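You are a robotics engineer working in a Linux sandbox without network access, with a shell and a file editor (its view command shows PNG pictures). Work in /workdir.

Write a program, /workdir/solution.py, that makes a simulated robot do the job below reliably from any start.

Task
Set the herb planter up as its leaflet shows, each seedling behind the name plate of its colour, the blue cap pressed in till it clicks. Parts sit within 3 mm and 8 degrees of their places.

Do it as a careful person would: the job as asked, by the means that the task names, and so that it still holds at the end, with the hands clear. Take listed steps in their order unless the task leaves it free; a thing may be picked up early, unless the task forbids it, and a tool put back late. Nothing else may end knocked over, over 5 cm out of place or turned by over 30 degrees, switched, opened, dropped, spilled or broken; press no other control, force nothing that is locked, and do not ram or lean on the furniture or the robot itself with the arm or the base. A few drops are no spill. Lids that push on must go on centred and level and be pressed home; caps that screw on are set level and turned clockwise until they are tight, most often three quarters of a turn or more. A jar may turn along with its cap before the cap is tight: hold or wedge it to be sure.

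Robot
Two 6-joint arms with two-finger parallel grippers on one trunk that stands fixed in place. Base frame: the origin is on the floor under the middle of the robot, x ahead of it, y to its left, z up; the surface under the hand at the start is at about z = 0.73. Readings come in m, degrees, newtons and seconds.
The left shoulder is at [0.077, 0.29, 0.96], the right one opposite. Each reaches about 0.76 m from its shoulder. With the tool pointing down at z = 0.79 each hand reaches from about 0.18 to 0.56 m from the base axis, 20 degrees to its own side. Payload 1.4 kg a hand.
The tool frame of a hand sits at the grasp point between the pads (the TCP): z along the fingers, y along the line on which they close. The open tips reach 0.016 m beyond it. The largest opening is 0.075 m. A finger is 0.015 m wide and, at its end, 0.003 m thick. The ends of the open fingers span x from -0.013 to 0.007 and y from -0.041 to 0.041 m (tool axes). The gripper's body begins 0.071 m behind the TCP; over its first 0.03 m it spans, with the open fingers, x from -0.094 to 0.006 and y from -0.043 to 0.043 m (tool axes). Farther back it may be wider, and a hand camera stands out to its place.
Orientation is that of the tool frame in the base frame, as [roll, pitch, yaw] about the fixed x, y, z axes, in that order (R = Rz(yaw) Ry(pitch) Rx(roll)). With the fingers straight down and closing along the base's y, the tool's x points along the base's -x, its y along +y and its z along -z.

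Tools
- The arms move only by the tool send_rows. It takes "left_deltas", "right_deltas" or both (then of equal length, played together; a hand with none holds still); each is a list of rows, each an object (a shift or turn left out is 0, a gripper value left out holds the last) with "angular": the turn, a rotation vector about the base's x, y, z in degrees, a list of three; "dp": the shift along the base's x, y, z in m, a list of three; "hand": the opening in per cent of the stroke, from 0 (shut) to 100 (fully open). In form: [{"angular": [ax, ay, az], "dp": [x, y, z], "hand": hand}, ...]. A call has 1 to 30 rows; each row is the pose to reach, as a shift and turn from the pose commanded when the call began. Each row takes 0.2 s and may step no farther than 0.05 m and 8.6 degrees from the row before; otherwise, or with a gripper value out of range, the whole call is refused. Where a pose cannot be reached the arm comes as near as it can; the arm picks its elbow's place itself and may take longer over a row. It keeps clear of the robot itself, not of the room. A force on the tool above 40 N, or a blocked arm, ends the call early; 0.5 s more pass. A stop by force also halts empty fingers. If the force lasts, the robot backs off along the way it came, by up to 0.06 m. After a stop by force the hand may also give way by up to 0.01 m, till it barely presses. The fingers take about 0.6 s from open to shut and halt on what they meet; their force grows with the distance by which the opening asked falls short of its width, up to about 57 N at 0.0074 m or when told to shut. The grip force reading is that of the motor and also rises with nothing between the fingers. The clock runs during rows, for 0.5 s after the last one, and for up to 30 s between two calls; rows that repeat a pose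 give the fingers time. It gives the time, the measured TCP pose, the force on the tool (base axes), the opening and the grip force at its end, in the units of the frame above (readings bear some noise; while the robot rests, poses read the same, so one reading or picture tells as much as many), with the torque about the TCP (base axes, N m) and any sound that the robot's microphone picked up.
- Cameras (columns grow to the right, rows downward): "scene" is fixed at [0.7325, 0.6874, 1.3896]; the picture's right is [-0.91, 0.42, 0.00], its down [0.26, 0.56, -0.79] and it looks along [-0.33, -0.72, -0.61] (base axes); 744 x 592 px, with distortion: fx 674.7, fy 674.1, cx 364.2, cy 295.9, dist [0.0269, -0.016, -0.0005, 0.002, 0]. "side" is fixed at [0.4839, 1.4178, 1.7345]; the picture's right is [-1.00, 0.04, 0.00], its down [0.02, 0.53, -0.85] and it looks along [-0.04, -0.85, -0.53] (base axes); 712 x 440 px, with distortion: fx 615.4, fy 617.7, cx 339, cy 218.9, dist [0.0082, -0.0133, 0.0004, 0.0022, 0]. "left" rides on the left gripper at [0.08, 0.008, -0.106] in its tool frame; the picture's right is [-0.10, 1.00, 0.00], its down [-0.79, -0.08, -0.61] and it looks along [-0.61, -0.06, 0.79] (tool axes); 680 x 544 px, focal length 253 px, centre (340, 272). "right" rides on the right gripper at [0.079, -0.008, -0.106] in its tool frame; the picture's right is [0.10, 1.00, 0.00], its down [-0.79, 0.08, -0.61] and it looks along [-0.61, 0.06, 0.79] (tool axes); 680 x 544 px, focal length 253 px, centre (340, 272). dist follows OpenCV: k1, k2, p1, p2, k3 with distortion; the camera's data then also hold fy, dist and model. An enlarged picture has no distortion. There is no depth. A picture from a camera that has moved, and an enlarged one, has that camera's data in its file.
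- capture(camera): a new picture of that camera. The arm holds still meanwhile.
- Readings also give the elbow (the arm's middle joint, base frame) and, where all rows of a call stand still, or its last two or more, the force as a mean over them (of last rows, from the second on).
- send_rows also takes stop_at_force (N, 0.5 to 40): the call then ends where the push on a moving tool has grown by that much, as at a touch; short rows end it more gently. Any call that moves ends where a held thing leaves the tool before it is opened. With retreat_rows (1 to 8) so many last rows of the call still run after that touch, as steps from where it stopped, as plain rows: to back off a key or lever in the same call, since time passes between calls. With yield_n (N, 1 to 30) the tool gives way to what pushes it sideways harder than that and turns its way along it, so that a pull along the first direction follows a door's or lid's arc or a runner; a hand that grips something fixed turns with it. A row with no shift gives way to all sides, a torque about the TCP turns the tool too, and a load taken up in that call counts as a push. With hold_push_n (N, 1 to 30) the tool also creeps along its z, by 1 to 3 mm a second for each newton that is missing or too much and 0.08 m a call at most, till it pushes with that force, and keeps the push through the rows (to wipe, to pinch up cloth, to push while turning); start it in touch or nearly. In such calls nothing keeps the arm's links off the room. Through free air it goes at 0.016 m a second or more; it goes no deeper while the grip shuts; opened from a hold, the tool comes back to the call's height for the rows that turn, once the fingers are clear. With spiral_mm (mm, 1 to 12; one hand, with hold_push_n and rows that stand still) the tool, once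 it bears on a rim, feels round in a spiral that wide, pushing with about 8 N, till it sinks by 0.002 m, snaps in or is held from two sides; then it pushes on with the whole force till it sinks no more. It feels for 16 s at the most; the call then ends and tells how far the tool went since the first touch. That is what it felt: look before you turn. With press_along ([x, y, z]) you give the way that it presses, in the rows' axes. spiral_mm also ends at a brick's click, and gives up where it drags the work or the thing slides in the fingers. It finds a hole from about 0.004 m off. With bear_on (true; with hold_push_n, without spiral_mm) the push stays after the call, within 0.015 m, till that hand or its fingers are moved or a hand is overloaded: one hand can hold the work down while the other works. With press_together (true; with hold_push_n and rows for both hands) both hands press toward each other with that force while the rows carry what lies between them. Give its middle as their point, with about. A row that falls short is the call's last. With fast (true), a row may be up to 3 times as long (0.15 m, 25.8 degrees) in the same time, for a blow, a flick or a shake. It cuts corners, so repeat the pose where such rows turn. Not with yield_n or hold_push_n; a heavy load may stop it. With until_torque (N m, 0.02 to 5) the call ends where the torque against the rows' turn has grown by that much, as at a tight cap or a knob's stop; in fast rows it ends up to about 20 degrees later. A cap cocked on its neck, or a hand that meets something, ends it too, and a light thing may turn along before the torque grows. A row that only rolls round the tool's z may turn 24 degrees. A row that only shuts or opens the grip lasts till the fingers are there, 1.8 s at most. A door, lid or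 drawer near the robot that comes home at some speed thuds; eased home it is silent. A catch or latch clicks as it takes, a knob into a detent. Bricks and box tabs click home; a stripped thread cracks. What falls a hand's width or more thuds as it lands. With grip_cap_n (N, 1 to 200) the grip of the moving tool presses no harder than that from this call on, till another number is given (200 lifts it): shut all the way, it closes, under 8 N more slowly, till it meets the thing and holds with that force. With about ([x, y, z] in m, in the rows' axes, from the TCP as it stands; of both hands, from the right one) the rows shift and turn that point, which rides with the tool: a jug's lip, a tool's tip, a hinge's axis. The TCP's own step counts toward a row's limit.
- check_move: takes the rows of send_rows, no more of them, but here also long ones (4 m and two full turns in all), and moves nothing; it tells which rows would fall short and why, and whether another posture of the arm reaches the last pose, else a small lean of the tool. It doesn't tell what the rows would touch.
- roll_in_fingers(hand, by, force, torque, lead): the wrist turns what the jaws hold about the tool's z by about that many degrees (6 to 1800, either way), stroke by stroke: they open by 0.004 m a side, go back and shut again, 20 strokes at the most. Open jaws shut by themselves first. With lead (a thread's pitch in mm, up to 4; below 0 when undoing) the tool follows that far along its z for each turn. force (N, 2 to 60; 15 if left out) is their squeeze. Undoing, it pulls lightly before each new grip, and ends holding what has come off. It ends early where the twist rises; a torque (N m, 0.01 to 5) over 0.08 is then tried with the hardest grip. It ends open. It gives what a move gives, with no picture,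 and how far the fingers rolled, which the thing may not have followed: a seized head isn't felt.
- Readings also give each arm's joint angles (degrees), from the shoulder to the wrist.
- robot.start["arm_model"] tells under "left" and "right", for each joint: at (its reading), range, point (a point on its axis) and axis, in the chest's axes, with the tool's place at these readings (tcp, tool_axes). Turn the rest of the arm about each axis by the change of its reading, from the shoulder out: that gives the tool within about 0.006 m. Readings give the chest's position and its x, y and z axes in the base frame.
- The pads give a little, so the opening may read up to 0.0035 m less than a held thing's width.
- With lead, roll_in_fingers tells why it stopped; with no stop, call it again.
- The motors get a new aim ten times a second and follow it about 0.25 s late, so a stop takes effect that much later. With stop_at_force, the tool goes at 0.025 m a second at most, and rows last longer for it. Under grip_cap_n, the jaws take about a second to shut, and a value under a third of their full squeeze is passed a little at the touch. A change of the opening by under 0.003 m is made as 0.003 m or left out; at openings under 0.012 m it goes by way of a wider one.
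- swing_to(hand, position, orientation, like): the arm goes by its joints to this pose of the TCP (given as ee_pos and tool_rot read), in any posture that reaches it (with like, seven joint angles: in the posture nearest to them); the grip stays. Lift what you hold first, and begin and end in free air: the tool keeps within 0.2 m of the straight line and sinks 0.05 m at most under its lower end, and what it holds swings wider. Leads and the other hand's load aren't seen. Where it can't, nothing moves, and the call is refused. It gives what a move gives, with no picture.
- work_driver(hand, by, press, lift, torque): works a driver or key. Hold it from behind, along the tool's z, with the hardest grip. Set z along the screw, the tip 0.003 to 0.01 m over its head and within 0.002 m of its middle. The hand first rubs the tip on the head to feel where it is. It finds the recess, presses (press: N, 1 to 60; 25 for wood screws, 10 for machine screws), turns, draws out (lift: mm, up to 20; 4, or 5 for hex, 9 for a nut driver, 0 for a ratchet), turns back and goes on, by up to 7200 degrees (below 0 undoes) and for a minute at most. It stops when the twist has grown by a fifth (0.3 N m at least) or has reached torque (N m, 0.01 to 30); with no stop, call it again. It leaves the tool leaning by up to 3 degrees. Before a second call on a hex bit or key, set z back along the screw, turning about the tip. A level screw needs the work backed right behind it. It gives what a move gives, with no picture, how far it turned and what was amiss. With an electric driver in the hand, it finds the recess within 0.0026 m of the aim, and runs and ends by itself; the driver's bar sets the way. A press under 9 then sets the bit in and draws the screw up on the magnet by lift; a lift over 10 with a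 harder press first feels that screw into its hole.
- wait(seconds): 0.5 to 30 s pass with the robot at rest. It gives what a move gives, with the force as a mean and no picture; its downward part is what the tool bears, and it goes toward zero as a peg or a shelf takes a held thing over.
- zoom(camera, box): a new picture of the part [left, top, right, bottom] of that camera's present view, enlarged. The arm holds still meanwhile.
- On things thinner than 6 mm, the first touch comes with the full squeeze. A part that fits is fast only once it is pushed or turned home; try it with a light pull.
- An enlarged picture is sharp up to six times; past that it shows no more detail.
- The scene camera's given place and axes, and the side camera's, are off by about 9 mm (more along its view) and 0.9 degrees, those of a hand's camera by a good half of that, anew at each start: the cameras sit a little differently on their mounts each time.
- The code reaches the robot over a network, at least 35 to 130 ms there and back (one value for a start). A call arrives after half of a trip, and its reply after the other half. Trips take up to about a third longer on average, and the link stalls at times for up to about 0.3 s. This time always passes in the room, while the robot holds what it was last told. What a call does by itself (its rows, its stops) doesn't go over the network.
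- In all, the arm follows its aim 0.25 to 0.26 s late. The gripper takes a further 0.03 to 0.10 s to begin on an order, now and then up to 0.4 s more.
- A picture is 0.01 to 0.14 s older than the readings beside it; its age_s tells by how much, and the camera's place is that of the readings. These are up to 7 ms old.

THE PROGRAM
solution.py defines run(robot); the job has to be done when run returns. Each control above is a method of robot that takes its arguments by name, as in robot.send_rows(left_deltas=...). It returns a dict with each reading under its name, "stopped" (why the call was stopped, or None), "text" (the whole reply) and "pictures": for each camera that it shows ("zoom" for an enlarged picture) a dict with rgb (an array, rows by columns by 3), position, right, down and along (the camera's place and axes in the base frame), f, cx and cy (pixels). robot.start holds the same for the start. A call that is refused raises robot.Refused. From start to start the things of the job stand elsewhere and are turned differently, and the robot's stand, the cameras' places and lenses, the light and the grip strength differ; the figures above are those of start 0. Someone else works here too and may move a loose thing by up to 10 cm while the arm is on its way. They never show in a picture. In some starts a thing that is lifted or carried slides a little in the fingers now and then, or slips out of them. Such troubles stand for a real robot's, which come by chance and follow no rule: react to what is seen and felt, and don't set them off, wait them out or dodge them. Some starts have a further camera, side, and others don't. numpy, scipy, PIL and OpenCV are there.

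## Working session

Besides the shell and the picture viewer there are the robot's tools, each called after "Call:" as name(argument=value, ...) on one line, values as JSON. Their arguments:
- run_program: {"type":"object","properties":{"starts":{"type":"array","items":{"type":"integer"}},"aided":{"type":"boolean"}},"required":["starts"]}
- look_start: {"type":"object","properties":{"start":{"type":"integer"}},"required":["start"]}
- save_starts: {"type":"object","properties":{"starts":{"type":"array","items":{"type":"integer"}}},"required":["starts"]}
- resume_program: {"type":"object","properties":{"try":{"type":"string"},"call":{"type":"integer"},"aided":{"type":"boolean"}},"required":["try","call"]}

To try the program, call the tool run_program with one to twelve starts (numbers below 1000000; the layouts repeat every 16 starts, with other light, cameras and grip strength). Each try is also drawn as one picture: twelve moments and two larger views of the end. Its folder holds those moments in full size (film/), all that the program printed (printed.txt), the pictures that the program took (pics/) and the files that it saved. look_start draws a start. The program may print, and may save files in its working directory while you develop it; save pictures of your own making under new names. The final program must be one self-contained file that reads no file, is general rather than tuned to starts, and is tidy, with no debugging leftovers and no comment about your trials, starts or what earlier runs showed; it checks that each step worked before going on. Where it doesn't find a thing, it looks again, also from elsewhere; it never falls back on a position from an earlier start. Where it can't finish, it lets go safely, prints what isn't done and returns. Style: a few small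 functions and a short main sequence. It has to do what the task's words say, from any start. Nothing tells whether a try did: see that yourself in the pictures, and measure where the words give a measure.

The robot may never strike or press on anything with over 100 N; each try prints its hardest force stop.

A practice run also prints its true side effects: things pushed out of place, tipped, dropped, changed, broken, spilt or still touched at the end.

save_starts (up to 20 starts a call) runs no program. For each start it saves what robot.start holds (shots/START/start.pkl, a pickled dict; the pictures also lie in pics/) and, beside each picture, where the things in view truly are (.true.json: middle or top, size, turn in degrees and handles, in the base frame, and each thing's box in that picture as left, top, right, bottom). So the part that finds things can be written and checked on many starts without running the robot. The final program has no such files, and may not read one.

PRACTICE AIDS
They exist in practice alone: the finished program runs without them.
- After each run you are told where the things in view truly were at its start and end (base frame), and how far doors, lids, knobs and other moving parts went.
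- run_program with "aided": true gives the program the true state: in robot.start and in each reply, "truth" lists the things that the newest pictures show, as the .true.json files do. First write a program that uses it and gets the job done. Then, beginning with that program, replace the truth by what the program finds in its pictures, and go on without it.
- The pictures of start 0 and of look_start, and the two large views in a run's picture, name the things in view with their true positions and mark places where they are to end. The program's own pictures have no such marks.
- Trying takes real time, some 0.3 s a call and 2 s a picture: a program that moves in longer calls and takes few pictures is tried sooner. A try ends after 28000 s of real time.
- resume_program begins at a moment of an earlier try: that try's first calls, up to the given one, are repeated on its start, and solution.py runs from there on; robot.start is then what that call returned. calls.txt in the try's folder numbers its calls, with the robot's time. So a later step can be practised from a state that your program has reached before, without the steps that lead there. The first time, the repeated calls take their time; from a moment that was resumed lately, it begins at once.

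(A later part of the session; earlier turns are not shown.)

```bash
cd /workdir; cat dev/p6_job.py
```

```text
from p5_find import *
# ---------------------------------------------------------------- picking and placing

DOWN = [0, 0, -1]
SQUEEZE = {PLATE: 60, LID: 60, CAP: 60, STICK: 45, CUP: 15, POT: 15}  # newtons
# How far a part that sits in its seat may seem to be off: sideways, in height and in degrees.
SEATED = {PLATE: (5, 2.5, 5), LID: (5, 2, 1.5), CAP: (2.5, 2.2, 6), STICK: (3, 3, 7), CUP: (3.5, 3.5, 7), POT: (4.5, 4.5, 7)}


def facing(T, part, hint):
    """Of the poses that the part's symmetry makes equal to T, the one nearest to the hint."""
    R = T[:3, :3].T @ hint[:3, :3]
    spin = np.degrees(np.arctan2(R[1, 0] - R[0, 1], R[0, 0] + R[1, 1]))
    return T @ pose(R=turn(0, 0, {LID: 0, PLATE: 180 * round(spin / 180)}.get(part.shape, spin)))


def misfit(part, T):
    """The shift and turn of the part from the pose T."""
    return untwist(inv(facing(T, part, part.world)) @ part.world)


def confirm(views, body, things, trouble):
    """The body has to show in a view; the lid in most, as its row of holes also fits partly where it is not."""
    count, least = (4, .75) if body.shape is LID else (1, .55)
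    if showing(views, body, things, count) < least:
        raise Trouble(f"the {body.name} {trouble}")


def squared(T):
    """Where a flat part at this pose in the tool frame ends up when the fingers close on its faces."""
    R = turn(*np.degrees(np.cross(T[:3, 1], (0, np.sign(T[1, 1]), 0))))
    return pose(R @ T[:3, 3] * (1, 0, 1), R @ T[:3, :3])


def approach(arm, part, G, opening, bodies):
    """Bring the open hand to the pose G in the part's frame, by sight. Returns whether it got there."""
    planned = part.world
    arm.travel(raised(planned @ G, 45), bodies, opening=opening)
    for attempt in range(4):
        views = arm.look(part, (part.world @ G)[:3, 3])
        off = difference(part.world @ G, arm.hand.T)[0]
        log("pick", len(views), showing(views, part, arm.things), np.r_[difference(part.world @ G, arm.hand.T)], arm.offset)  #dbg
        if attempt == 0:
            confirm(views, part, arm.things, "is not where it was")
        if norm(misfit(part, planned)[:3]) > 12:
            raise Trouble(f"the {part.name} has been moved")
        if attempt == 3 or norm(off) < 2.5 or attempt and off[2] > 9:
            return norm(off) < 7
        arm.settle(part.world @ G)


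def grasp(arm, part, grip, G, bodies):
    """Take hold of the part with the tool at the pose G in its frame."""
    planned = part.world
    if approach(arm, part, G, grip.opening, bodies):
        arm.fingers(0, grip_cap_n=SQUEEZE[part.shape])
    if not -5 < arm.gap - grip.width < 4 or arm.gap < 1.5:
        arm.shunned.append(part.world @ G)
        raise Trouble(f"the fingers missed the {part.name}")
    part.attach(Body(np.eye(4), parent=arm.hand, slack=CLOSING * freedom(part)))
    part.T = squared(part.T) if part.shape is PLATE else part.T
    part.slack, arm.held, arm.held_gap, arm.source = np.zeros(6), part, arm.gap, planned
    view = arm.view(arm.hand.T[:3, 3], 160)
    fit([(view, part)], arm.things, (12, 7, 4, 3, 2), [part.parent])
    log("held", arm.gap, agreement([view], part, arm.things), untwist(part.parent.T))  #dbg
    part.parent.slack = PINCH * freedom(part)


def holding(arm, T):
    """The tool pose that puts the held part at the pose T."""
    return facing(T, arm.held, arm.meant) @ inv(arm.held.world) @ arm.hand.T


def hover(arm, target, holder, bodies, within):
    """Bring the held part to the pose that target() gives, by sight."""
    arm.travel(holding(arm, raised(target(), 15)), bodies)
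    for attempt in range(5):
        views = arm.look(holder, target()[:3, 3], helped=True)
        off = untwist(inv(target()) @ arm.held.world)
        log("hover", off, holder and agreement(views, holder, arm.things), np.array([100 * agreement([v], arm.held, arm.things) for v in views]).round(), untwist(arm.held.parent.T))  #dbg
        confirm(views, arm.held, arm.things, "sits askew in the fingers")
        if holder:
            confirm(views, holder, arm.things, "is not where it was")
        if attempt == 4 or norm(off[:2] / within) < 1 + attempt / 4 and abs(off[2]) < 4:
            break
        arm.settle(holding(arm, target()))


def press(arm, force, rows=6, **options):
    """Push the held part down with this force. Returns whether something was heard to click."""
    reply = arm.send([arm.hand.T] * rows, hold_push_n=force, press_along=DOWN, **options)
    log("press", force, options, misfit(arm.held, arm.goal()) if arm.held else "", reply[arm.name + "_wrist_force"], brief(reply))  #dbg
    return any(line.startswith("heard") and ("snap" in line or "click" in line) for line in reply["text"].splitlines())


def leaning(end, inset, height, tilt):
    """A plate's pose in its seat's frame, with its corner at this end lowest, so far from its place and so high."""
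    corner = pose((end * PLATE.hi[0], 0, 0))
    return corner @ pose((-end * inset, 0, height), turn(0, end * tilt, 0)) @ inv(corner)


def slot_in(arm, goal, holder, bodies):
    """A plate goes in by one corner, is moved against that end of its slot and is then let down the rest of the way.

    The corner comes down a little in front of the slot and is nudged back until it drops in.
    """
    def corner(end):
        return put(inv(goal()) @ facing(arm.held.world, arm.held, goal()), np.array([end * PLATE.hi[0], 0, 0]))

    def tool(end, *way, across=0):
        return holding(arm, goal() @ pose((0, across, 0)) @ leaning(end, *way))

    tools = np.array([tool(end, 3.5, 6, 8) for end in (1, -1)])
    unseen = np.array([1, -1]) * (goal()[:3, 0] @ tools[0, :3, 0]) < 0
    end = (1, -1)[(pose_costs(tools, arm, arm.gap, [b for b in bodies if b is not arm.held]) + 3 * unseen).argmin()]
    front = -np.sign(goal()[:3, 1] @ holder.world[:3, 1])
    hover(arm, lambda: goal() @ pose((0, .9 * front, 0)) @ leaning(end, 3.5, 13.5, 8), holder, bodies, np.array([2, .9]))
    arm.move(raised(arm.hand.T, 4.5 - corner(end)[2]), 4)
    log("slid down", end, corner(end) * (end, front, 1), unseen[int(end < 0)])  #dbg
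    for nudge in (2.5, 3.5, 4.5):
        if corner(end)[2] > 5.5 and (front * corner(end)[1] > 0 or corner(end)[2] < 7):
            arm.move(tool(end, 3.5, 4, 8, across=corner(end)[1] - front * nudge), 2)
            log("slid nudge", nudge, corner(end) * (end, front, 1))  #dbg
    if corner(end)[2] > 5.5:
        return False
    across = corner(end)[1]
    for _ in range(3):
        if end * corner(end)[0] < PLATE.hi[0] + 1:
            arm.move(tool(end, -2.5, 5, 8, across=across), 2.5)
            log("slid on", corner(end) * (end, 1, 1), corner(-end) * (end, 1, 1))  #dbg
    for _ in range(4):
        if corner(-end)[2] > 7:
            arm.move(tool(end, -3, -1, 6.5, across=across), 2.5)
            log("slid in", corner(end) * (end, 1, 1), corner(-end) * (end, 1, 1))  #dbg
    if corner(-end)[2] > 7.5 or not lower(arm, goal):
        return False
    views = arm.look(holder, goal()[:3, 3], helped=True)
    log("slid seen", corner(end) * (end, front, 1), corner(-end) * (end, front, 1), np.array([100 * agreement([v], arm.held, arm.things) for v in views]).round(), untwist(arm.held.parent.T))  #dbg
    return max(corner(end)[2], corner(-end)[2]) < 5


def feel_in(arm, goal, holder, bodies):
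    """A part with little play is let down lightly; if it stays on the rim, it feels round for its seat.

    The cap is then pressed until it clicks.
    """
    depth = DEPTH[arm.held.shape]
    hover(arm, lambda: raised(goal(), depth + 4), holder, bodies, .8)
    clicked = press(arm, 4, 8)
    if not clicked and misfit(arm.held, goal())[2] > depth - 4:
        clicked = press(arm, 6, spiral_mm=4)
    if misfit(arm.held, goal())[2] > depth - 3:
        return False
    return arm.held.shape is not CAP or clicked or any(press(arm, force) for force in (14, 22, 30))


def lower(arm, goal):
    """Let the held part down onto its place, or until the fingers are about to touch what is there."""
    T, fingers = holding(arm, goal()), Hand(arm.gap + 12).fingers
    near = [b for b in arm.things if b is not arm.held]
    heights = np.arange(0, 20.)
    room = clearances(puts(np.array([raised(T, dz) for dz in heights]), fingers), near).min(1)
    T = raised(T, heights[np.argmax(room > 2)])
    for _ in range(3):
        shift, spin = difference(T, arm.hand.T)
        if abs(shift[2]) > 2.5 or norm(spin) > 4:
            arm.move(T, 8)
    log("lower", heights[np.argmax(room > 2)], np.r_[difference(T, arm.hand.T)])  #dbg
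    return arm.hand.T[2, 3] < T[2, 3] + 8


def let_go(arm, T, holder):
    """Open the fingers and draw the hand up. The part is then taken to lie at the pose T on the holder."""
    part, arm.held = arm.held, None
    arm.fingers(arm.gap + 12)
    part.T, part.parent, part.slack = T, None, table_slack(part.shape)
    part.attach(holder)
    arm.move(raised(arm.hand.T, 45))


def tug(arm, cup, heading, G, bodies):
    """Pinch the rim of a far cup and draw it along the table."""
    def tool(share, lift=0):
        return raised(cup.world @ pose(share * TUG) @ G, lift)

    cup.T = heading
    if not approach(arm, cup, pose(.4 * TUG) @ G, RIM_OPENING, bodies):
        raise Trouble(f"the hand does not get to the {cup.name}")
    for _ in range(3):
        if norm(difference(tool(0), arm.hand.T)[0]) > 2:
            arm.move(tool(0), 5)
            log("tug in", np.r_[difference(tool(0), arm.hand.T)])  #dbg
    arm.fingers(0, grip_cap_n=8)
    caught = 4 < arm.gap < 14
    log("tug gap", arm.gap); arm.look(None, cup.world[:3, 3], helped=True)  #dbg
    if caught:
        arm.move(tool(1, 3), 8)
        cup.T, cup.slack = cup.T @ pose(TUG), table_slack(CUP, 4)
        log("tug out", arm.gap, np.r_[difference(tool(0), arm.hand.T)]); arm.look(None, cup.world[:3, 3], helped=True)  #dbg
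    arm.fingers(RIM_OPENING)
    arm.move(tool(.4), 8)
    arm.move(tool(.4, 45))
    if not caught:
        raise Trouble(f"the fingers missed the {cup.name}")


def drag(arm, pot, seat, pull, bodies):
    """Lower a hole of the held lid over a far seedling, draw it along the table and lift the lid off it again."""
    hover(arm, lambda: raised(pot.world @ seat, POT.plant), pot, bodies, 1.5)
    arm.move(holding(arm, pot.world @ seat), 10)
    arm.look(pot, pot.world[:3, 3], helped=True)
    log("noose", misfit(arm.held, pot.world @ seat), untwist(arm.held.parent.T))  #dbg
    if np.abs(misfit(arm.held, pot.world @ seat)).max() < 9:
        arm.move(holding(arm, pose(pull + 7 * pull / norm(pull)) @ pot.world @ seat), 10)
        pot.T, pot.slack = pose(pull) @ pot.T, table_slack(POT, 5)
        arm.look(pot, pot.world[:3, 3], helped=True)
        log("pulled", misfit(arm.held, pot.world @ seat), untwist(arm.held.parent.T))  #dbg
        arm.move(holding(arm, raised(pot.world @ seat, 8)), 5)
        log("centred", misfit(arm.held, pot.world @ seat))  #dbg
    arm.move(holding(arm, raised(pot.world @ seat, POT.plant + 10)), 10)
    confirm(arm.look(pot, pot.world[:3, 3], helped=True), pot, arm.things, "is not where it was drawn to")
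    log("drawn", pot.T[:3, 3])  #dbg


def put_back(arm, bodies):
    """Set the held part down where it was taken from."""
    arm.meant = arm.source
    hover(arm, lambda: raised(arm.source, 14), None, bodies, 1)
    press(arm, 3, 12)
    let_go(arm, arm.source, None)


def place(arm, T, holder, bodies, final):
    """Put the held part at the pose T, in its seat on the holder or at a rest."""
    part, seat, arm.meant = arm.held, inv(holder.world) @ T if holder else T, T
    goal = (lambda: holder.world @ seat) if holder else (lambda: seat)
    arm.goal = goal  #dbg
    if final and PLAY[part.shape] < 2:
        way_in = slot_in if part.shape is PLATE else feel_in
        if not any(way_in(arm, goal, holder, bodies) for _ in range(4)):
            raise Trouble(f"the {part.name} does not go in")
    else:
        hover(arm, lambda: raised(goal(), DEPTH[part.shape] + 5 if final else 12), holder, bodies, 1.5 if final else 4)
    if not lower(arm, goal):
        raise Trouble(f"the {part.name} is caught on something")
    let_go(arm, goal(), holder)
    part.slack = seat_slack(part.shape) if final else part.slack
    views = arm.look(part, part.world[:3, 3], helped=True)
    log("placed", np.array([100 * agreement([v], part, arm.things) for v in views]).round(), misfit(part, goal()))  #dbg
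    if showing(views, part, arm.things) < .75:
        raise Trouble(f"the {part.name} does not show clearly where it was put")
    part.slack = np.minimum(part.slack, SETTLED) if final else part.slack


# ---------------------------------------------------------------- the job

CHEST = Body(np.eye(4), Block((0, -420, 806), (168, 420, 854)))
TRUNK = Body(np.eye(4), Block((0, -420, 700), (144, 420, 854)))
# Where the left hand waits and looks from, as x, y, z, heading and lean; the right one does so opposite.
LOOKOUTS = [(335, 320, 1030, -45, 36), (470, 270, 1010, -70, 30), (290, 190, 1000, -15, 30)]


class Job:
    def __init__(self, robot):
        self.kit = new_kit()
        self.steps = [[self.kit[name] for name in step] for step in LEAFLET]
        self.things, self.walls, self.troubled = [], [CHEST, TRUNK], True
        self.free_depth = 200  # how far behind the trough the table is known to be free
        self.arms = [Arm(robot, side, self.things) for side in ("left", "right")]
        self.eyes = [Eye(robot, name, self.things) for name in ("scene", "side") if name in robot.start["pictures"]] + self.arms
        for eye in self.eyes:
            eye.hiders = [CHEST] + [arm.hand for arm in self.arms]
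        for arm in self.arms:
            arm.helpers = [eye for eye in self.eyes if eye is not arm]
            arm.calibrate()

    def bodies(self, arm=None):
        return self.things + self.walls + [other.hand for other in self.arms if arm and other is not arm]

    def park(self, arm, lookout=LOOKOUTS[0]):
        x, y, z, heading, lean = np.array(lookout) * (1, np.sign(arm.shoulder[1]), 1, np.sign(arm.shoulder[1]), 1)
        T = pose((x, y, z), turn(0, 0, heading) @ turn(0, 180 - lean, 0))
        if norm(difference(T, arm.hand.T)[0]) > 40:
            arm.travel(T, self.bodies(arm))

    def make_room(self, arm):
        """Park the other arm. Returns what this one has to keep clear of."""
        self.park(self.arms[arm is self.arms[0]])
        return self.bodies(arm)

    def survey(self):
        """Look over the whole table, from further places while a thing is missing."""
        for lookout, span in zip(LOOKOUTS, (850, 1100, 1400)):
            for arm in self.arms:
                self.park(arm, lookout)
            take_stock([(eye, eye.view(MIDDLE, span)) for eye in self.eyes], self.kit, self.things)
            if len(self.things) == len(self.kit):
                break
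        if self.kit["trough"] in self.things:
            self.walls = [CHEST, TRUNK, self.leaflet()]

    def leaflet(self):
        """A wall that keeps the hands off the leaflet, which leans back behind all parts."""
        T = self.kit["trough"].world
        back = max(put(inv(T) @ b.world, grid(*zip(b.shape.lo, b.shape.hi)))[:, 1].max() for b in self.things)
        self.free_depth = max(self.free_depth, back + 15)
        return Body(T @ pose((0, self.free_depth, 0), turn(-35, 0, 0)), Block((-300, 0, 0), (300, 20, 400)))

    def seated(self, part):
        if part not in self.things or part.holder not in self.things or part.held:
            return False
        off = misfit(part, part.home)
        return all(np.less((norm(off[:2]), abs(off[2]), norm(off[3:])), SEATED[part.shape]))

    def free_spots(self, reach, *gone):
        """Places on the table, among the things, with room for a cup or a seedling. The roomiest come first."""
        hull = cv2.convexHull(np.float32([b.world[:2, 3] for b in self.things]))
        spots = np.array([p for p in grid(range(230, 760, 20), range(-350, 351, 20), [TABLE])
                          if cv2.pointPolygonTest(hull, tuple(p[:2]), True) > -10 and distance(p, self.arms) < reach])
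        others = [b for b in self.things if b not in gone]
        room = clearances(spots[:, None] + grid([0], [0], (10, 40)), others, 90)[:, 1:].min(1)
        return [spots[k] for k in np.argsort(-room) if room[k] > 48]

    def rests(self, part):
        """Free poses where the part may be put down for a new grip, each with what it then lies on."""
        trough, found = self.kit["trough"], []
        if part.shape is LID:
            return [(trough.world @ pose((0, 0, RIM_Z - DEPTH[LID]), turn(0, 0, side * spin)), trough)
                    for side in (1, -1) for spin in (40, 65, 90, 115, 140)]
        for spot in self.free_spots(620, part) if part.shape not in (PLATE, STICK) else ():
            if all(norm(T[:3, 3] - spot) > 70 for T, _ in found):
                found.append((pose(spot), None))
        return found[:8]

    def pick_cost(self, part, T):
        """How awkward it is to take the part from the pose T once all other parts are in place."""
        seats = {}
        for b in self.kit.values():
            seats[b] = Body(b.seat, b.shape, seats[b.holder]) if b.holder and b is not part else b
        return grip_costs(part, T, self.arms, [seats.get(b, b) for b in self.bodies()])[0].min()

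    def too_far(self, part):
        return part in self.things and distance(part.world[:3, 3], self.arms) > 680 and self.pick_cost(part, part.world) > 8

    def noose(self, pot):
        """A pose of the lid with its end hole round a far seedling, a pull that brings this in reach, and the grips' costs."""
        def costs_at(poses):
            return np.array([grip_costs(lid, T, self.arms, self.bodies())[0] for T in poses])

        lid, here = self.kit["lid"], pot.world[:3, 3]
        poses = np.array([pose(here, turn(0, 0, spin)) @ pose((-CUP_X[0], 0, 3)) for spin in range(0, 360, 12)])
        spots = [(self.pick_cost(pot, pose(spot)) + norm(spot - here) / 50, spot)
                 for spot in self.free_spots(710, pot, lid) if 30 < norm(spot - here) < 200]
        resting = costs_at([T for T, _ in self.rests(lid)]).min(0)
        for _, spot in sorted([entry for entry in spots if entry[0] < 11], key=lambda entry: entry[0])[:8]:
            way = np.array([pose(share * (spot - here)) for share in np.linspace(0, 1, 9)])
            swept = np.hstack([puts(shift @ poses, LID.skin) for shift in way])
            clear = poses[clearances(swept, [b for b in self.bodies() if b not in (lid, pot)])[:, 1:].min(1) > 12]
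            options = [(T, spot - here, resting + costs_at(way[::4] @ T).sum(0)) for T in clear]
            if any(costs.min() < 30 for _, _, costs in options):
                return min(options, key=lambda option: option[2].min())

    def take_up(self, part):
        """Pick the part up for the move to its seat, or to a rest from where it can be taken there.

        Before the lid goes on, it is taken to any seedling that is too far for the fingers.
        """
        goal, holder, onward = facing(part.home, part, part.world), part.holder, 0
        for pot in filter(self.too_far, self.steps[-1] if part.shape is LID and part.troubles < 5 else ()):
            if found := self.noose(pot):
                holder, (goal, self.pull, onward) = pot, found
                log("noose for", pot.name, self.pull, onward.min(), [arm.lack for arm in self.arms])  #dbg
        rests = self.rests(part)
        move = next_move(part, goal, [T for T, _ in rests], self.arms, self.bodies(), onward)
        if not move:
            raise Trouble(f"the {part.name} is out of reach")
        arm, grip, G, stop, G_end = move
        log(part.name, arm.name, "final" if stop is goal else "rest", "width", grip.width, "depth", grip.depth, arm.stance(part.world @ G), arm.stance(stop @ G_end))  #dbg
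        on = holder if stop is goal else next(b for T, b in rests if T is stop)
        self.plan = arm, (inv(on.world) if on else np.eye(4)) @ stop @ G_end @ inv(G), on, stop is goal
        grasp(arm, part, grip, G, self.make_room(arm))
        arm.move(raised(arm.hand.T, 45))

    def rake(self, arm, seat, pot):
        """Draw a far seedling nearer with the held lid, which is then to rest on the trough."""
        rests, arm.meant = self.rests(arm.held), pot.world @ seat
        costs = pose_costs(np.array([holding(arm, T) for T, _ in rests]), arm, arm.gap + 12, self.bodies(arm))
        T, trough = rests[costs.argmin()]
        self.plan = arm, inv(trough.world) @ T, trough, False
        drag(arm, pot, seat, self.pull, self.bodies(arm))

    def carry(self, part):
        """Move the part to its seat, or a stage nearer to it."""
        for body in (part, part.holder):
            if body not in self.things:
                raise Trouble(f"the {body.name} is not to be seen")
        if part.shape is CUP and not part.held and self.too_far(part):
            if found := rim_pinch(part, self.arms, self.bodies()):
                log("tug", part.name, found[0].name, found[0].lack, found[0].stance(found[1] @ found[2]))  #dbg
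                return tug(found[0], part, *found[1:], self.make_room(found[0]))
        if not part.held:
            self.take_up(part)
        if self.plan[2] in self.steps[-1]:
            self.rake(*self.plan[:3])
        arm, T, on, final = self.plan
        place(arm, on.world @ T if on else T, on, self.bodies(arm), final)

    def recover(self):
        """Get the hands clear and look at everything anew."""
        for arm in self.arms:
            if not arm.held and arm.gap < 70:
                arm.fingers(arm.gap + 12)
            if arm.hand.T[2, 3] < TABLE + 150:
                arm.move(raised(arm.hand.T, 40))
        self.survey()

    def turn_of(self, part):
        """Within a step, a held part comes first, then those that gave least trouble, and of these the nearest."""
        return not part.held, part.troubles // 2, distance(part.world[:3, 3], self.arms) if part in self.things else np.inf

    def complete(self, step):
        """Seat the parts of one step, looking again where something goes wrong. Returns whether all are seated."""
        part = step[0]
        for _ in range(7 + 3 * len(step)):
            try:
                if self.troubled:
                    self.recover()
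                self.troubled = False
                if all(map(self.seated, step)):
                    break
                part = min((part for part in step if not self.seated(part)), key=self.turn_of)
                checkpoint(self, part.name)  #dbg
                self.carry(part)
            except Trouble as trouble:
                log("TROUBLE", trouble)  #dbg
                print(f"Looking again, as {trouble}.")
                self.troubled, part.troubles = True, part.troubles + 1
        return all(map(self.seated, step))

    def finish(self):
        """Put back what a hand still holds, get the hands clear and tell how things stand."""
        try:
            for arm in self.arms:
                if arm.held:
                    put_back(arm, self.bodies(arm))
            self.survey()
        except Trouble as trouble:
            print(f"No last look, as {trouble}.")
        log("end", *[f"{part.name} {misfit(part, part.home)}" for step in self.steps for part in step if part in self.things and part.holder in self.things])  #dbg
        undone = [part.name for step in self.steps for part in step if not self.seated(part)]
        print("Not seen in place: " + ", ".join(undone) + "." if undone else "The planter is set up.")


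def run(robot):
    job = Job(robot)
    main(job)  #dbg
def main(job):  #dbg
    for step in job.steps:
        if not job.complete(step):
            break
    job.finish()
```

```bash
cd /workdir; cat dev/p3_reach.py dev/p4_arm.py
```

```text
from p2_fit import *
# ---------------------------------------------------------------- what an arm can reach
# A stance is the bearing, radius and height of the wrist about the shoulder, and the hand's pitch,
# sideways tilt and roll. Paths that are straight in these terms go round the trunk.

UPPER_ARM, FOREARM, WRIST_LINK, WRIST_TO_TCP = 264, 252.3, 73.7, np.array([44, 0, 166.7])


def stance_of(T, shoulder):
    x, z = T[..., :3, 0], T[..., :3, 2]
    wrist = T[..., :3, 3] - T[..., :3, :3] @ WRIST_TO_TCP - shoulder
    bearing = np.arctan2(wrist[..., 1], wrist[..., 0])
    c, s = np.cos(bearing), np.sin(bearing)
    pitch = np.arctan2(z[..., 0] * c + z[..., 1] * s, z[..., 2]) % (2 * np.pi)
    unrolled = np.stack([np.cos(pitch) * c, np.cos(pitch) * s, -np.sin(pitch)], -1)
    roll = np.arctan2((np.cross(unrolled, x) * z).sum(-1), (unrolled * x).sum(-1))
    tilt = np.arcsin(np.clip(z[..., 0] * s - z[..., 1] * c, -1, 1))
    return np.stack([np.degrees(bearing), norm(wrist[..., :2]), wrist[..., 2], *np.degrees([pitch, tilt, roll])], -1)


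def poses_of(stances, shoulder):
    bearing, radius, height = np.radians(stances[:, 0]), stances[:, 1], stances[:, 2]
    T = np.tile(np.eye(4), (len(stances), 1, 1))
    R = Rotation.from_euler("z", bearing[:, None]) * Rotation.from_euler("YXZ", stances[:, 3:], degrees=True)
    T[:, :3, :3] = R.as_matrix()
    T[:, :3, 3] = shoulder + R.apply(WRIST_TO_TCP) + np.c_[radius * np.cos(bearing), radius * np.sin(bearing), height]
    return T


def leeway(stances):
    """How many mm the arm could still stretch in these stances, and how many degrees its joints have left."""
    _, radius, height, pitch, tilt, roll = np.moveaxis(stances, -1, 0)
    out, up = radius - 20 - WRIST_LINK * np.sin(np.radians(pitch)), height - WRIST_LINK * np.cos(np.radians(pitch))
    span = np.hypot(out, up)
    bend = np.arccos(np.clip((span ** 2 - UPPER_ARM ** 2 - FOREARM ** 2) / (2 * UPPER_ARM * FOREARM), -1, 1))
    lift = np.arctan2(out, up) - np.arctan2(FOREARM * np.sin(bend), UPPER_ARM + FOREARM * np.cos(bend))
    wrist = pitch - np.degrees(lift + bend) - 13.8
    return UPPER_ARM + FOREARM - span, np.min([88 - abs(wrist), 70 - abs(tilt), 118 - abs(roll), (radius - 185) / 3], 0)


def within_reach(stances, stretch):
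    """The stances, drawn in as far as is needed to leave the arm so much stretch."""
    for _ in range(4):
        stances = stances - np.outer(np.clip(stretch - leeway(stances)[0], 0, None), (0, 1, 0, 0, 0, 0))
    return stances


def puts(poses, P):
    return P @ poses[:, :3, :3].transpose(0, 2, 1) + poses[:, None, :3, 3]


def clearances(P, bodies, most=25):
    """How near each cloud of points comes to the table and to each body: an array of clouds by obstacles."""
    found, flat = [P[..., 2].min(1) - TABLE], P.reshape(-1, 3)
    for body in bodies:
        corners = put(body.world, grid(*zip(body.shape.lo, body.shape.hi)))
        near = np.flatnonzero(flat[:, 2] < corners[:, 2].max() + most)
        near = near[(np.abs(flat[near] - corners.mean(0)) < np.ptp(corners, axis=0) / 2 + most).all(1)]
        d = np.full(len(flat), float(most))
        d[near] = body.shape.dist(put(inv(body.world), flat[near]))
        found.append(d.reshape(P.shape[:2]).min(1))
    return np.array(found).T


def shortfall(value, least, ample):
    """A cost that is nothing from an ample value on and rules out a value under the least."""
    return np.where(value < least, 1000, 3 * np.clip((ample - value) / (ample - least), 0, 1) ** 2)


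def pose_costs(poses, arm, opening, bodies):
    """How awkward it is to come down to each of these tool poses with the fingers open."""
    stances = stance_of(poses, arm.shoulder)
    stretch, joints = np.minimum(leeway(stances), leeway(stances + (0, -2, 50, 0, 0, 0)))
    stretch = np.minimum(stretch, np.maximum(stretch - arm.lack, -6))
    cost = 5 * shortfall(stretch, -6, 10) + shortfall(stretch, -6, 35) + shortfall(joints, 4, 16)
    cost += stances[:, 4:] ** 2 @ (3e-4, 4e-5)
    for T in arm.shunned:
        cost += 8 * np.exp(-norm(poses[:, :3, 3] - T[:3, 3]) ** 2 / 900 - ((poses - T)[:, :3, :3] ** 2).sum((1, 2)) * 2)
    hand, fine = Hand(opening), cost < 1000
    for points, least, ample in ((hand.bulk, 2, 20), (hand.fingers, .5, 7)):
        if fine.any():
            swept = np.hstack([puts(raised(poses[fine], dz), points) for dz in (0, 18)])
            cost[fine] += shortfall(clearances(swept, bodies), least, ample).sum(1)
            fine = cost < 1000
    return cost


# ---------------------------------------------------------------- choosing grips


class Grip:
    """A way to hold a part: tool poses in the part's frame that its symmetry makes equal.

    The fingers reach so deep past the point (x, 0), and their tips come down to the height `low`.
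    """

    def __init__(self, x, low, spins, lean, depth, width, cost=0):
        T = pose(R=turn(0, 180 - lean, 0)) @ pose((.32 * depth - 2.5, 0, depth - 15.5))
        T = raised(T, low - put(T, Hand(0).fingers)[:, 2].min())
        self.poses = np.array([pose((x, 0, 0), turn(0, 0, spin)) @ T for spin in spins])
        self.depth = depth  #dbg
        self.width, self.opening, self.cost = width, min(75, width + 24), cost + (lean / 35) ** 2


def round_grips(width, *kinds, step=12):
    return [Grip(0, low, range(0, 360, step), lean, depth, width, cost) for low, depth, cost, leans in kinds for lean in leans]


LEANS, STEEP = (-36, -24, -12, 0, 10, 18, 25, 31, 36, 41, 46, 51), (54, 57, 60, 62, 64)
GRIPS = {
    PLATE: [Grip(0, 18, [spin], lean, 10, 4) for spin in (0, 180) for lean in LEANS],
    LID: [Grip(x, 6, [spin], lean, 7, 58, ((x - 7) / 70) ** 2)
          for x in (-100, -60, -25, 7, 40, 70, 105) for spin in (0, 180) for lean in LEANS]
    + [Grip(x, 6, [spin], lean, 7, 22, 1 + (x / 55) ** 2) for x in (-124, -60, 4) for spin in (90, 270) for lean in LEANS],
    CUP: round_grips(51.4, (32, 9, 0, LEANS), (38, 6, 5, LEANS), (32, 9, 0, STEEP), (35, 6, 2, STEEP)),
    POT: round_grips(32, (37, 9, 0, LEANS), (43, 7, 4, LEANS), (37, 9, 0, STEEP), (41, 6, 2, STEEP)),
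    CAP: round_grips(27, (10, 6, 0, LEANS + (-18, -6)), (11, 5, 2, STEEP), step=6),
    STICK: round_grips(16, (57, 7, 0, LEANS), (57, 5, 2, STEEP)),
}
DROP = {CUP: 7, POT: 7}  # these are let go so far above their seats, as the fingers reach below their rims


def grip_costs(part, T, arms, bodies, final=False):
    """For each arm and grip, the cost of holding the part at the pose T, and the best of the equal tool poses."""
    T = raised(T, DROP.get(part.shape, 0) * final)
    bodies = [b for b in bodies if b is not part] + [Body(T, part.shape)]
    costs = [[pose_costs(T @ grip.poses, arm, grip.width + 12 if final else grip.opening, bodies) + grip.cost / 2
              for grip in GRIPS[part.shape]] for arm in arms]
    return [np.array([[best(cost) for cost in row] for row in costs]) for best in (np.min, np.argmin)]


def distance(P, arms):
    """How far the points are from the nearer arm."""
    return np.min([norm(P[..., :2] - arm.shoulder[:2]) for arm in arms], 0)


def next_move(part, goal, rests, arms, bodies, onward=0):
    """The first of the fewest and easiest moves that bring the part to its goal, by way of rests if need be.

    For each arm and grip, `onward` may give the cost of going on from the goal.
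    Returns the arm, the grip, the tool pose in the part's frame, where the part goes and the tool pose there; or None.
    """
    stops = [goal, part.world]
    tables = [grip_costs(part, T, arms, bodies, T is goal) for T in stops]
    tables[0][0] += onward
    if (tables[0][0] + tables[1][0]).min() > 9:
        stops += rests
        tables += [grip_costs(part, T, arms, bodies) for T in rests]
    costs = np.array([table[0] for table in tables])
    hops = (costs[:, None] + costs).min((2, 3)) + 5 + 1000 * np.eye(len(stops))
    to_go = np.r_[0, np.full(len(stops) - 1, 1000.)]
    for _ in range(3):
        to_go = np.minimum(to_go, (hops + to_go).min(1))
    stop = (hops[1] + to_go).argmin()
    if hops[1, stop] + to_go[stop] < 1000:
        arm, k = np.unravel_index((costs[1] + costs[stop]).argmin(), costs.shape[1:])
        grip = GRIPS[part.shape][k]
        return arms[arm], grip, grip.poses[tables[1][1][arm, k]], stops[stop], grip.poses[tables[stop][1][arm, k]]


TUG, RIM_OPENING = np.array([-60., 0, 0]), 28


def rim_pinch(cup, arms, bodies):
    """How a far cup is best tugged nearer: the arm, the way it faces and the tool pose in that frame; or None.

    The hand lies on its side, with one finger above the near edge of the rim and one below it.
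    """
    headings = np.array([pose(cup.world[:3, 3], turn(0, 0, spin)) for spin in range(0, 360, 5)])
    others = [b for b in bodies if b is not cup]
    crowding = shortfall(clearances(puts(headings, CUP.skin + TUG), others)[:, 1:], 5, 25).sum(1)
    options = []
    for arm, lean, roll in itertools.product(arms, (66, 71, 76), (-90, 90)):
        G = pose((-17.5, 0, 42), turn(0, 180 - lean, 0) @ turn(0, 0, roll)) @ pose((-1.5, 0, -14))
        costs = crowding + sum(pose_costs(headings @ pose(s * TUG) @ G, arm, RIM_OPENING, others) for s in (0, .7, 1.4))
        options.append((-costs.min(), (arm, headings[costs.argmin()], G)))
    return best_of(options) if max(merit for merit, _ in options) > -1000 else None
from p3_reach import *
from devlog import *  #dbg
# ---------------------------------------------------------------- moving and looking with an arm

# How a part may shift in the fingers: as they close, as a rule and at worst.
CLOSING, PINCH, SLIDE = np.array([(.2, 2, .2, 2, .3, 2), (1, .5, 1, 1, 2, 1), (3, .5, 5, 2, 10, 2)])


class Trouble(Exception):
    """A step did not work out."""


def freedom(part):
    """A plate stays flat between the fingers."""
    return np.array([1, .1, 1, 0, 1, 0]) if part.shape is PLATE else 1


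def blend(A, B, n=12):
    """Poses along the straight way from A to B."""
    s = np.linspace(0, 1, n)[:, None]
    path = twists(np.c_[A[:3, 3] + s * (B - A)[:3, 3], s * angles(B[:3, :3] @ A[:3, :3].T)])
    path[:, :3, :3] = path[:, :3, :3] @ A[:3, :3]
    return path


def difference(A, B):
    """The shift and the turn, in base axes, that take the pose A to the pose B."""
    return (B[..., :3, 3] - A[:3, 3],
            Rotation.from_matrix(B[..., :3, :3] @ A[:3, :3].T).as_rotvec(degrees=True))


def paced(path, step):
    """Poses of the path, one for each row, that start and end gently and are at most a step apart."""
    gaps = [max(norm(shift) / step, norm(spin) / 7) for shift, spin in map(difference, path, path[1:])]
    way, picked, at = np.r_[0, np.cumsum(gaps)] + np.arange(len(path)) * 1e-9, [], 0
    while at < way[-1] - 1e-6 or not picked:
        at = min(way[-1], at + min(1, .3 + .6 * at, .15 + .5 * (way[-1] - at)))
        k = min(np.interp(at, way, range(len(path))), len(path) - 1.000001)
        picked.append(blend(path[int(k)], path[int(k) + 1], 101)[round(100 * (k % 1))])
    return np.array(picked)


class Eye:
    """A camera. Its mover is the body that a fit shifts to set the camera's place right; doubt says by how many mm."""
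    SLACK = np.array([1, 1, 1.5, .1, .1, .1])

    def __init__(self, robot, name, things):
        self.robot, self.name, self.things = robot, name, things
        self.camera = self.mover = Body(camera_pose(robot.start["pictures"][name]))
        self.wide, self.hiders, self.doubt = View(robot.start["pictures"][name], self.camera), [], 6

    def picture(self, box):
        if box:
            return self.robot.zoom(camera=self.name, box=box)["pictures"]["zoom"]
        return self.robot.capture(camera=self.name)["pictures"][self.name]

    def view(self, point=None, span=None):
        """A new picture: the whole view, or an enlarged one that shows so many mm round the point."""
        self.mover.slack = self.doubt * self.SLACK
        if point is None:
            self.wide = View(self.picture(None), self.camera, self.hiders)
            return self.wide
        size, depth = self.wide.size, max(put(inv(self.camera.world), point)[2], 30)
        half = size / 2 * np.clip(span * self.wide.f / depth / size[0], 1 / 6, 1)
        middle = np.clip(self.wide.project(point) + .5, half, size - half)
        box = [float(v) for v in (*(middle - half), *(middle + half))]
        return View(self.picture(box), self.camera, self.hiders, self.wide.white)

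    def register(self, view, spread=1, others=(), insist=False):
        """Set the camera's place right by the known things, and by the held one in other cameras' views.

        Returns whether the pictures then agree with them. If they do not, the best try is kept only where insisted on.
        """
        pairs, T, tries = [(view, b) for b in self.things if not b.held], self.mover.T, []
        pairs += [(other, b) for other in others for b in self.things if self.mover in b.chain()]
        for attempt in (1, 1.7, .5):
            self.mover.T, self.mover.slack = T, self.SLACK * self.doubt * spread * attempt
            search(pairs, self.mover, self.things)
            with keeping(pairs, self.mover):
                fit(pairs, self.things, (5, 3, 2))
                scores = np.array([agreement([v], b, self.things) for v, b in pairs])
            good = (scores > .6).sum() >= np.clip((scores >= 0).sum() / 2, 1, 4)
            tries.append((good + np.nansum(scores ** 2), self.mover.T))
            log("register", self.name, good, (100 * scores[scores >= 0]).round(), untwist(inv(T) @ self.mover.T), quiet=good and attempt == 1)  #dbg
            if good:
                break
        self.mover.T, self.mover.slack = best_of(tries) if good or insist else T, self.SLACK * self.doubt
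        return good

    def trust(self):
        """Keep what a fit has found out about the camera's place."""
        self.doubt = .3


class Arm(Eye):
    """One arm. Its hand's true stance is the one its motors read plus an offset, which each look sets right."""
    SLACK = np.array([1, 1, 1, .33, .33, .33])

    def __init__(self, robot, side, things):
        super().__init__(robot, side, things)
        self.shoulder = np.array([60, 300 if side == "left" else -300, 960.])
        self.hand = self.mover = Body(None)
        self.offset, self.read, self.still, self.held = np.zeros(6), None, True, None
        self.helpers, self.shunned = [], []  # the other eyes; tool poses where a grip has failed
        self.radial_offsets, self.lack = [], 0  # an arm that stops short of its readings lacks twice that at full stretch
        self.note(robot.start)
        self.camera.attach(self.hand)
        self.mount = self.camera.T

    def stance(self, T):
        return stance_of(T, self.shoulder) - self.offset

    def poses(self, stances):
        return poses_of(np.array(stances) + self.offset, self.shoulder)

    def note(self, reply):
        """Take in the readings of a reply."""
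        R = Rotation.from_euler("xyz", reply[self.name + "_tool_rot"], degrees=True).as_matrix()
        read = pose(1000 * np.array(reply[self.name + "_ee_pos"]), R)
        shift, spin = difference(read if self.read is None else self.read, read)
        self.doubt = min(max(self.doubt, 4), self.doubt + norm(shift) / 70 + norm(spin) / 20)
        self.read, self.gap = read, 1000 * reply[self.name + "_finger_gap"]
        self.hand.T, self.hand.shape = self.poses([stance_of(read, self.shoulder)])[0], Hand(self.gap)

    def trust(self):
        self.offset, self.doubt = stance_of(self.hand.T, self.shoulder) - stance_of(self.read, self.shoulder), .7
        self.radial_offsets.append(self.offset[1])
        self.lack = max(0, -2 * np.median(self.radial_offsets))

    def send(self, poses, opening=None, **options):
        """Play these tool poses as the rows of one call."""
        shifts, spins = difference(self.read, poses_of(within_reach(self.stance(np.array(poses)), 3), self.shoulder))
        rows = [{"dp": list(np.round(shift / 1000, 6)), "angular": list(np.round(spin, 3))} for shift, spin in zip(shifts, spins)]
        if opening is not None:
            rows = [{**row, "hand": float(np.clip(opening / .75, 0, 100))} for row in rows]
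        try:
            reply = self.robot.send_rows(**{self.name + "_deltas": rows}, **options)
        except self.robot.Refused as refusal:
            raise Trouble(f"a move was refused ({refusal})")
        self.note(reply)
        odd(reply, options)  #dbg
        self.still = False
        if self.held and (self.gap < self.held_gap / 2 or "left the tool" in str(reply["stopped"])):
            part, self.held = self.held, None
            part.attach(None)
            self.things.remove(part)
            raise Trouble(f"the {part.name} slipped out of the fingers")
        return reply

    def follow(self, path, step=35, **options):
        poses = paced(path, step)
        for _ in range(12):
            reply = self.send(poses[:30], **options)
            shift, spin = difference(poses[:30][-1], self.hand.T)
            if reply["stopped"] or norm(shift) > 40 or norm(spin) > 15:
                break
            if len(poses) <= 30:
                return
            poses = paced(np.array([self.hand.T, *poses[30:]]), step)
        raise Trouble("the arm did not get where it was sent")

    def move(self, T, step=15, **options):
        self.follow(blend(self.hand.T, T), step, **options)

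    def run_up(self, T):
        """A pose a little above and beside this one. Coming from there, every joint's friction acts the same way."""
        return self.poses([self.stance(T) + (.6, 1, 11, 0, 1.7, 2.4)])[0]

    def settle(self, T, **options):
        """Come down to a near pose by way of its run-up."""
        via = self.run_up(T)
        return self.send([*paced(blend(self.hand.T, via), 20), via, *blend(via, T, 9)[[3, 6, 7, 8]]], **options)

    def fingers(self, opening, **options):
        return self.send([self.hand.T] * 2, opening, **options)

    def route(self, T, bodies):
        """The lowest clear way up, round the trunk and down to the pose."""
        points = np.vstack([self.hand.shape.skin] + ([put(self.held.T, self.held.shape.skin)] if self.held else []))
        ends, best = np.array([self.hand.T, T]), None
        for height in np.arange(ends[:, 2, 3].min(), TABLE + 300, 15):
            start, end = self.stance(ends)
            tops = self.stance(np.array([raised(E, max(height - E[2, 3], 0)) for E in ends]))
            stances = np.vstack([np.linspace(a, b, n, endpoint=False) for a, b, n in
                                 ((start, tops[0], 6), (*tops, 40), (tops[1], end, 6))])
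            path = np.vstack([self.poses(within_reach(stances, min(20, *leeway(np.array([start, end]))[0]))), [T]])
            room = clearances(puts(path[6:47], points), [b for b in bodies if b is not self.held]).min()
            if not best or room > best[0] + 1:
                best = room, path
            if room > 18:
                break
        return best[1]

    def travel(self, T, bodies, **options):
        self.follow(np.vstack([self.route(self.run_up(T), bodies), [T]]), **options)

    def view(self, point=None, span=None):
        """As for any camera, once the arm has come to rest."""
        for _ in range(8):
            if not self.still:
                before = self.read
                self.note(self.robot.wait(seconds=.5))
                self.still = norm(difference(before, self.read)[0]) < .35
                log("moving", np.r_[difference(before, self.read)], quiet=self.still)  #dbg
        return super().view(point, span)

    def calibrate(self):
        """Find how the camera really sits on its mount, from the fingers' edges at two openings."""
        pairs, mount = [], Body(self.camera.T, slack=(3, 3, 6, .4, .4, .4))
        for opening in (26, 75):
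            self.fingers(opening)
            pairs.append((View(self.picture([240., 190., 440., 350.]), mount), Body(np.eye(4), self.hand.shape)))
        search(pairs, mount)
        fit(pairs)
        self.camera.T = mount.T

    def look(self, subject, focus, helped=False):
        """Take pictures, refit the hand and the subject to them and return them.

        The other cameras help where that is asked for, and where the hand's own does not show the subject.
        """
        things, held = self.things, self.held
        helpers = [eye for eye in self.helpers * helped if eye.doubt <= 2 or eye.register(eye.view())]
        views = [self.view(), self.view(focus, 160)]
        if held and not agreement(views, held, things) > .7:
            refind(views, held, held.parent, SLIDE * freedom(held), things)
        for eye in helpers:
            eye.doubt = min(eye.doubt, 2)
            views.append(eye.view(focus, 260))
        if self.doubt > 2:
            self.register(views[0], 1, views[2:], insist=True)
        self.hand.slack = min(self.doubt, 2) * self.SLACK
        kept = None if helpers else [self.hand] + (subject.chain() if subject else [])
        if helpers and subject and subject.shape in (TROUGH, PLATE) and subject.chain()[-1].shape is TROUGH:
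            realign(views, subject.chain()[-1], things)
        fit([(view, b) for view in views for b in things if not b.held], things, (7, 5, 3, 2, 2), kept)
        if subject and showing(views, subject, things) < (.9 if helpers else .7):
            refind(views, subject, subject, subject.slack, things)
        if held and showing(views, held, things) < .8:
            refind(views, held, held.parent, SLIDE * freedom(held), things)
        if held and helpers and showing(views[2:], held, things, 2) < .5:
            self.register(views[0], 2, views[2:])
        if subject and not helped and showing(views, subject, things) < (.75 if subject.shape is LID else .55):
            return self.look(subject, focus, helped=True)
        fit([(view, b) for view in views for b in things], things, (3, 2, 2), kept)
        for eye in [self] + helpers:
            eye.trust()
        snap(self, views)  #dbg
        return views
```

Call:
run_program(starts=[197,205,207])

```text
start 197: the program ran to its end; ended at 1036 s after 1006 calls; force stops 0; side effects: none; picture: runs/045_start197/film.png
truly, at the start (base frame, m): planter lid middle [0.488, 0.14, 0.738], turned -136.0 degrees; growing cup middle [0.32, -0.002, 0.752], turned -160.0 degrees; basil seedling middle [0.702, -0.198, 0.772], turned -37.0 degrees; basil name plate middle [0.509, -0.192, 0.754], turned -41.0 degrees; growing cup middle [0.48, 0.243, 0.752], turned -37.0 degrees; chives seedling middle [0.786, -0.102, 0.772], turned -20.0 degrees; chives name plate middle [0.396, -0.093, 0.754], turned -41.0 degrees; growing cup middle [0.359, 0.132, 0.752], turned 147.0 degrees; thyme seedling middle [0.656, -0.238, 0.772], turned -130.0 degrees; thyme name plate middle [0.453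, -0.143, 0.754], turned -41.0 degrees; dipstick middle [0.546, -0.275, 0.77], turned -62.0 degrees; filler cap middle [0.622, -0.324, 0.74], turned -32.0 degrees; label rack middle [0.453, -0.143, 0.738], turned -41.0 degrees; plum jar middle [0.223, 0.159, 0.753], turned -63.0 degrees; lemon jar middle [0.283, 0.219, 0.753], turned -45.0 degrees; cherry jar middle [0.163, 0.219, 0.753], turned -72.0 degrees
truly, at the end (base frame, m): planter lid middle [0.567, -0.055, 0.793], turned -46.0 degrees; growing cup middle [0.593, -0.081, 0.787], turned 165.0 degrees; basil seedling middle [0.504, 0.011, 0.811], turned -13.0 degrees; basil name plate middle [0.464, -0.026, 0.756], turned -46.0 degrees; growing cup middle [0.504, 0.01, 0.787], turned -72.0 degrees; chives seedling middle [0.547, -0.036, 0.811], turned 58.0 degrees; chives name plate middle [0.509, -0.072, 0.756], turned -46.0 degrees; growing cup middle [0.547, -0.036, 0.787], turned 123.0 degrees; thyme seedling middle [0.593, -0.081, 0.811], turned -106.0 degrees; thyme name plate middle [0.554, -0.119, 0.756], turned -46.0 degrees; dipstick middle [0.649, -0.139, 0.783], turned -57.0 degrees; filler cap middle [0.627, -0.117, 0.804], turned -33.0 degrees; address label middle [0.403, 0.389, 0.805], turned -45.0 degrees; fig jar middle [0.343, 0.279, 0.753], turned -27.0 degrees; lime jar middle [0.283, 0.339, 0.753], turned -36.0 degrees; label feeder middle [0.421, 0.407, 0.767], turned -45.0 degrees
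Looking again, as the lid is not where it was.
The planter is set up.

start 205: the program ran to its end; ended at 808 s after 736 calls; force stops 0; side effects: none; picture: runs/045_start205/film.png
truly, at the start (base frame, m): planter lid middle [0.585, -0.151, 0.738], turned 36.0 degrees; growing cup middle [0.599, 0.225, 0.752], turned -54.0 degrees; basil seedling middle [0.317, -0.216, 0.772], turned -137.0 degrees; basil name plate middle [0.366, 0.035, 0.754], turned -137.0 degrees; growing cup middle [0.695, 0.112, 0.752], turned -116.0 degrees; chives seedling middle [0.368, -0.192, 0.772], turned -148.0 degrees; chives name plate middle [0.475, 0.138, 0.754], turned -137.0 degrees; growing cup middle [0.747, 0.019, 0.752], turned 21.0 degrees; thyme seedling middle [0.319, -0.135, 0.772], turned -150.0 degrees; thyme name plate middle [0.421, 0.087, 0.754], turned -137.0 degrees; dipstick middle [0.272, -0.048, 0.77], turned -130.0 degrees; filler cap middle [0.246, -0.138, 0.74], turned -155.0 degrees; dipstick block middle [0.272, -0.048, 0.744], turned -130.0 degrees; planter trough middle [0.464, -0.025, 0.761], turned -135.0 degrees; label rack middle [0.421, 0.087, 0.738], turned -137.0 degrees; wooden tray middle [0.17, -0.339, 0.747], turned -135.0 degrees
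truly, at the end (base frame, m): planter lid middle [0.473, -0.036, 0.793], turned -135.0 degrees; growing cup middle [0.447, -0.062, 0.787], turned -54.0 degrees; basil seedling middle [0.539, 0.028, 0.811], turned -114.0 degrees; basil name plate middle [0.5, 0.067, 0.756], turned -135.0 degrees; growing cup middle [0.538, 0.029, 0.787], turned -127.0 degrees; chives seedling middle [0.493, -0.016, 0.811], turned -136.0 degrees; chives name plate middle [0.455, 0.022, 0.756], turned -135.0 degrees; growing cup middle [0.493, -0.016, 0.787], turned 22.0 degrees; thyme seedling middle [0.448, -0.062, 0.811], turned -150.0 degrees; thyme name plate middle [0.41, -0.023, 0.756], turned -135.0 degrees; dipstick middle [0.391, -0.119, 0.783], turned -142.0 degrees; filler cap middle [0.412, -0.097, 0.804], turned 145.0 degrees; wooden tray middle [0.17, -0.339, 0.747], turned -135.0 degrees; label rack middle [0.421, 0.087, 0.738], turned -137.0 degrees; dipstick block middle [0.276, -0.043, 0.744], turned -131.0 degrees; planter trough middle [0.464, -0.025, 0.761], turned -135.0 degrees
Looking again, as the fingers missed the cup 2.
Looking again, as the cup 2 has been moved.
Looking again, as the arm did not get where it was sent.
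The planter is set up.

start 207: the program ran to its end; ended at 635 s after 652 calls; force stops 0; side effects: none; picture: runs/045_start207/film.png
truly, at the start (base frame, m): planter lid middle [0.593, -0.086, 0.738], turned -144.0 degrees; growing cup middle [0.541, 0.181, 0.752], turned 42.0 degrees; basil seedling middle [0.32, -0.204, 0.772], turned -107.0 degrees; basil name plate middle [0.355, 0.014, 0.754], turned -126.0 degrees; growing cup middle [0.773, 0.079, 0.752], turned -21.0 degrees; chives seedling middle [0.388, -0.218, 0.772], turned 148.0 degrees; chives name plate middle [0.442, 0.136, 0.754], turned -126.0 degrees; growing cup middle [0.606, 0.213, 0.752], turned 44.0 degrees; thyme seedling middle [0.301, -0.119, 0.772], turned -156.0 degrees; thyme name plate middle [0.398, 0.075, 0.754], turned -126.0 degrees; dipstick middle [0.288, -0.032, 0.77], turned -137.0 degrees; filler cap middle [0.225, -0.115, 0.74], turned -26.0 degrees; dipstick block middle [0.288, -0.032, 0.744], turned -137.0 degrees; label rack middle [0.398, 0.075, 0.738], turned -126.0 degrees; planter trough middle [0.464, -0.025, 0.761], turned -135.0 degrees; wooden tray middle [0.17, -0.339, 0.747], turned -135.0 degrees
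truly, at the end (base frame, m): planter lid middle [0.473, -0.036, 0.793], turned -135.0 degrees; growing cup middle [0.494, -0.016, 0.787], turned 13.0 degrees; basil seedling middle [0.539, 0.029, 0.811], turned -71.0 degrees; basil name plate middle [0.501, 0.068, 0.756], turned -136.0 degrees; growing cup middle [0.447, -0.062, 0.787], turned -80.0 degrees; chives seedling middle [0.495, -0.016, 0.811], turned 173.0 degrees; chives name plate middle [0.455, 0.022, 0.756], turned -135.0 degrees; growing cup middle [0.539, 0.029, 0.787], turned 41.0 degrees; thyme seedling middle [0.448, -0.061, 0.811], turned -156.0 degrees; thyme name plate middle [0.411, -0.023, 0.756], turned -135.0 degrees; dipstick middle [0.392, -0.118, 0.783], turned -149.0 degrees; filler cap middle [0.413, -0.097, 0.804], turned -87.0 degrees; wooden tray middle [0.17, -0.339, 0.747], turned -135.0 degrees; label rack middle [0.399, 0.075, 0.738], turned -125.0 degrees; dipstick block middle [0.291, -0.029, 0.744], turned -137.0 degrees; planter trough middle [0.464, -0.026, 0.761], turned -135.0 degrees
The planter is set up.
```

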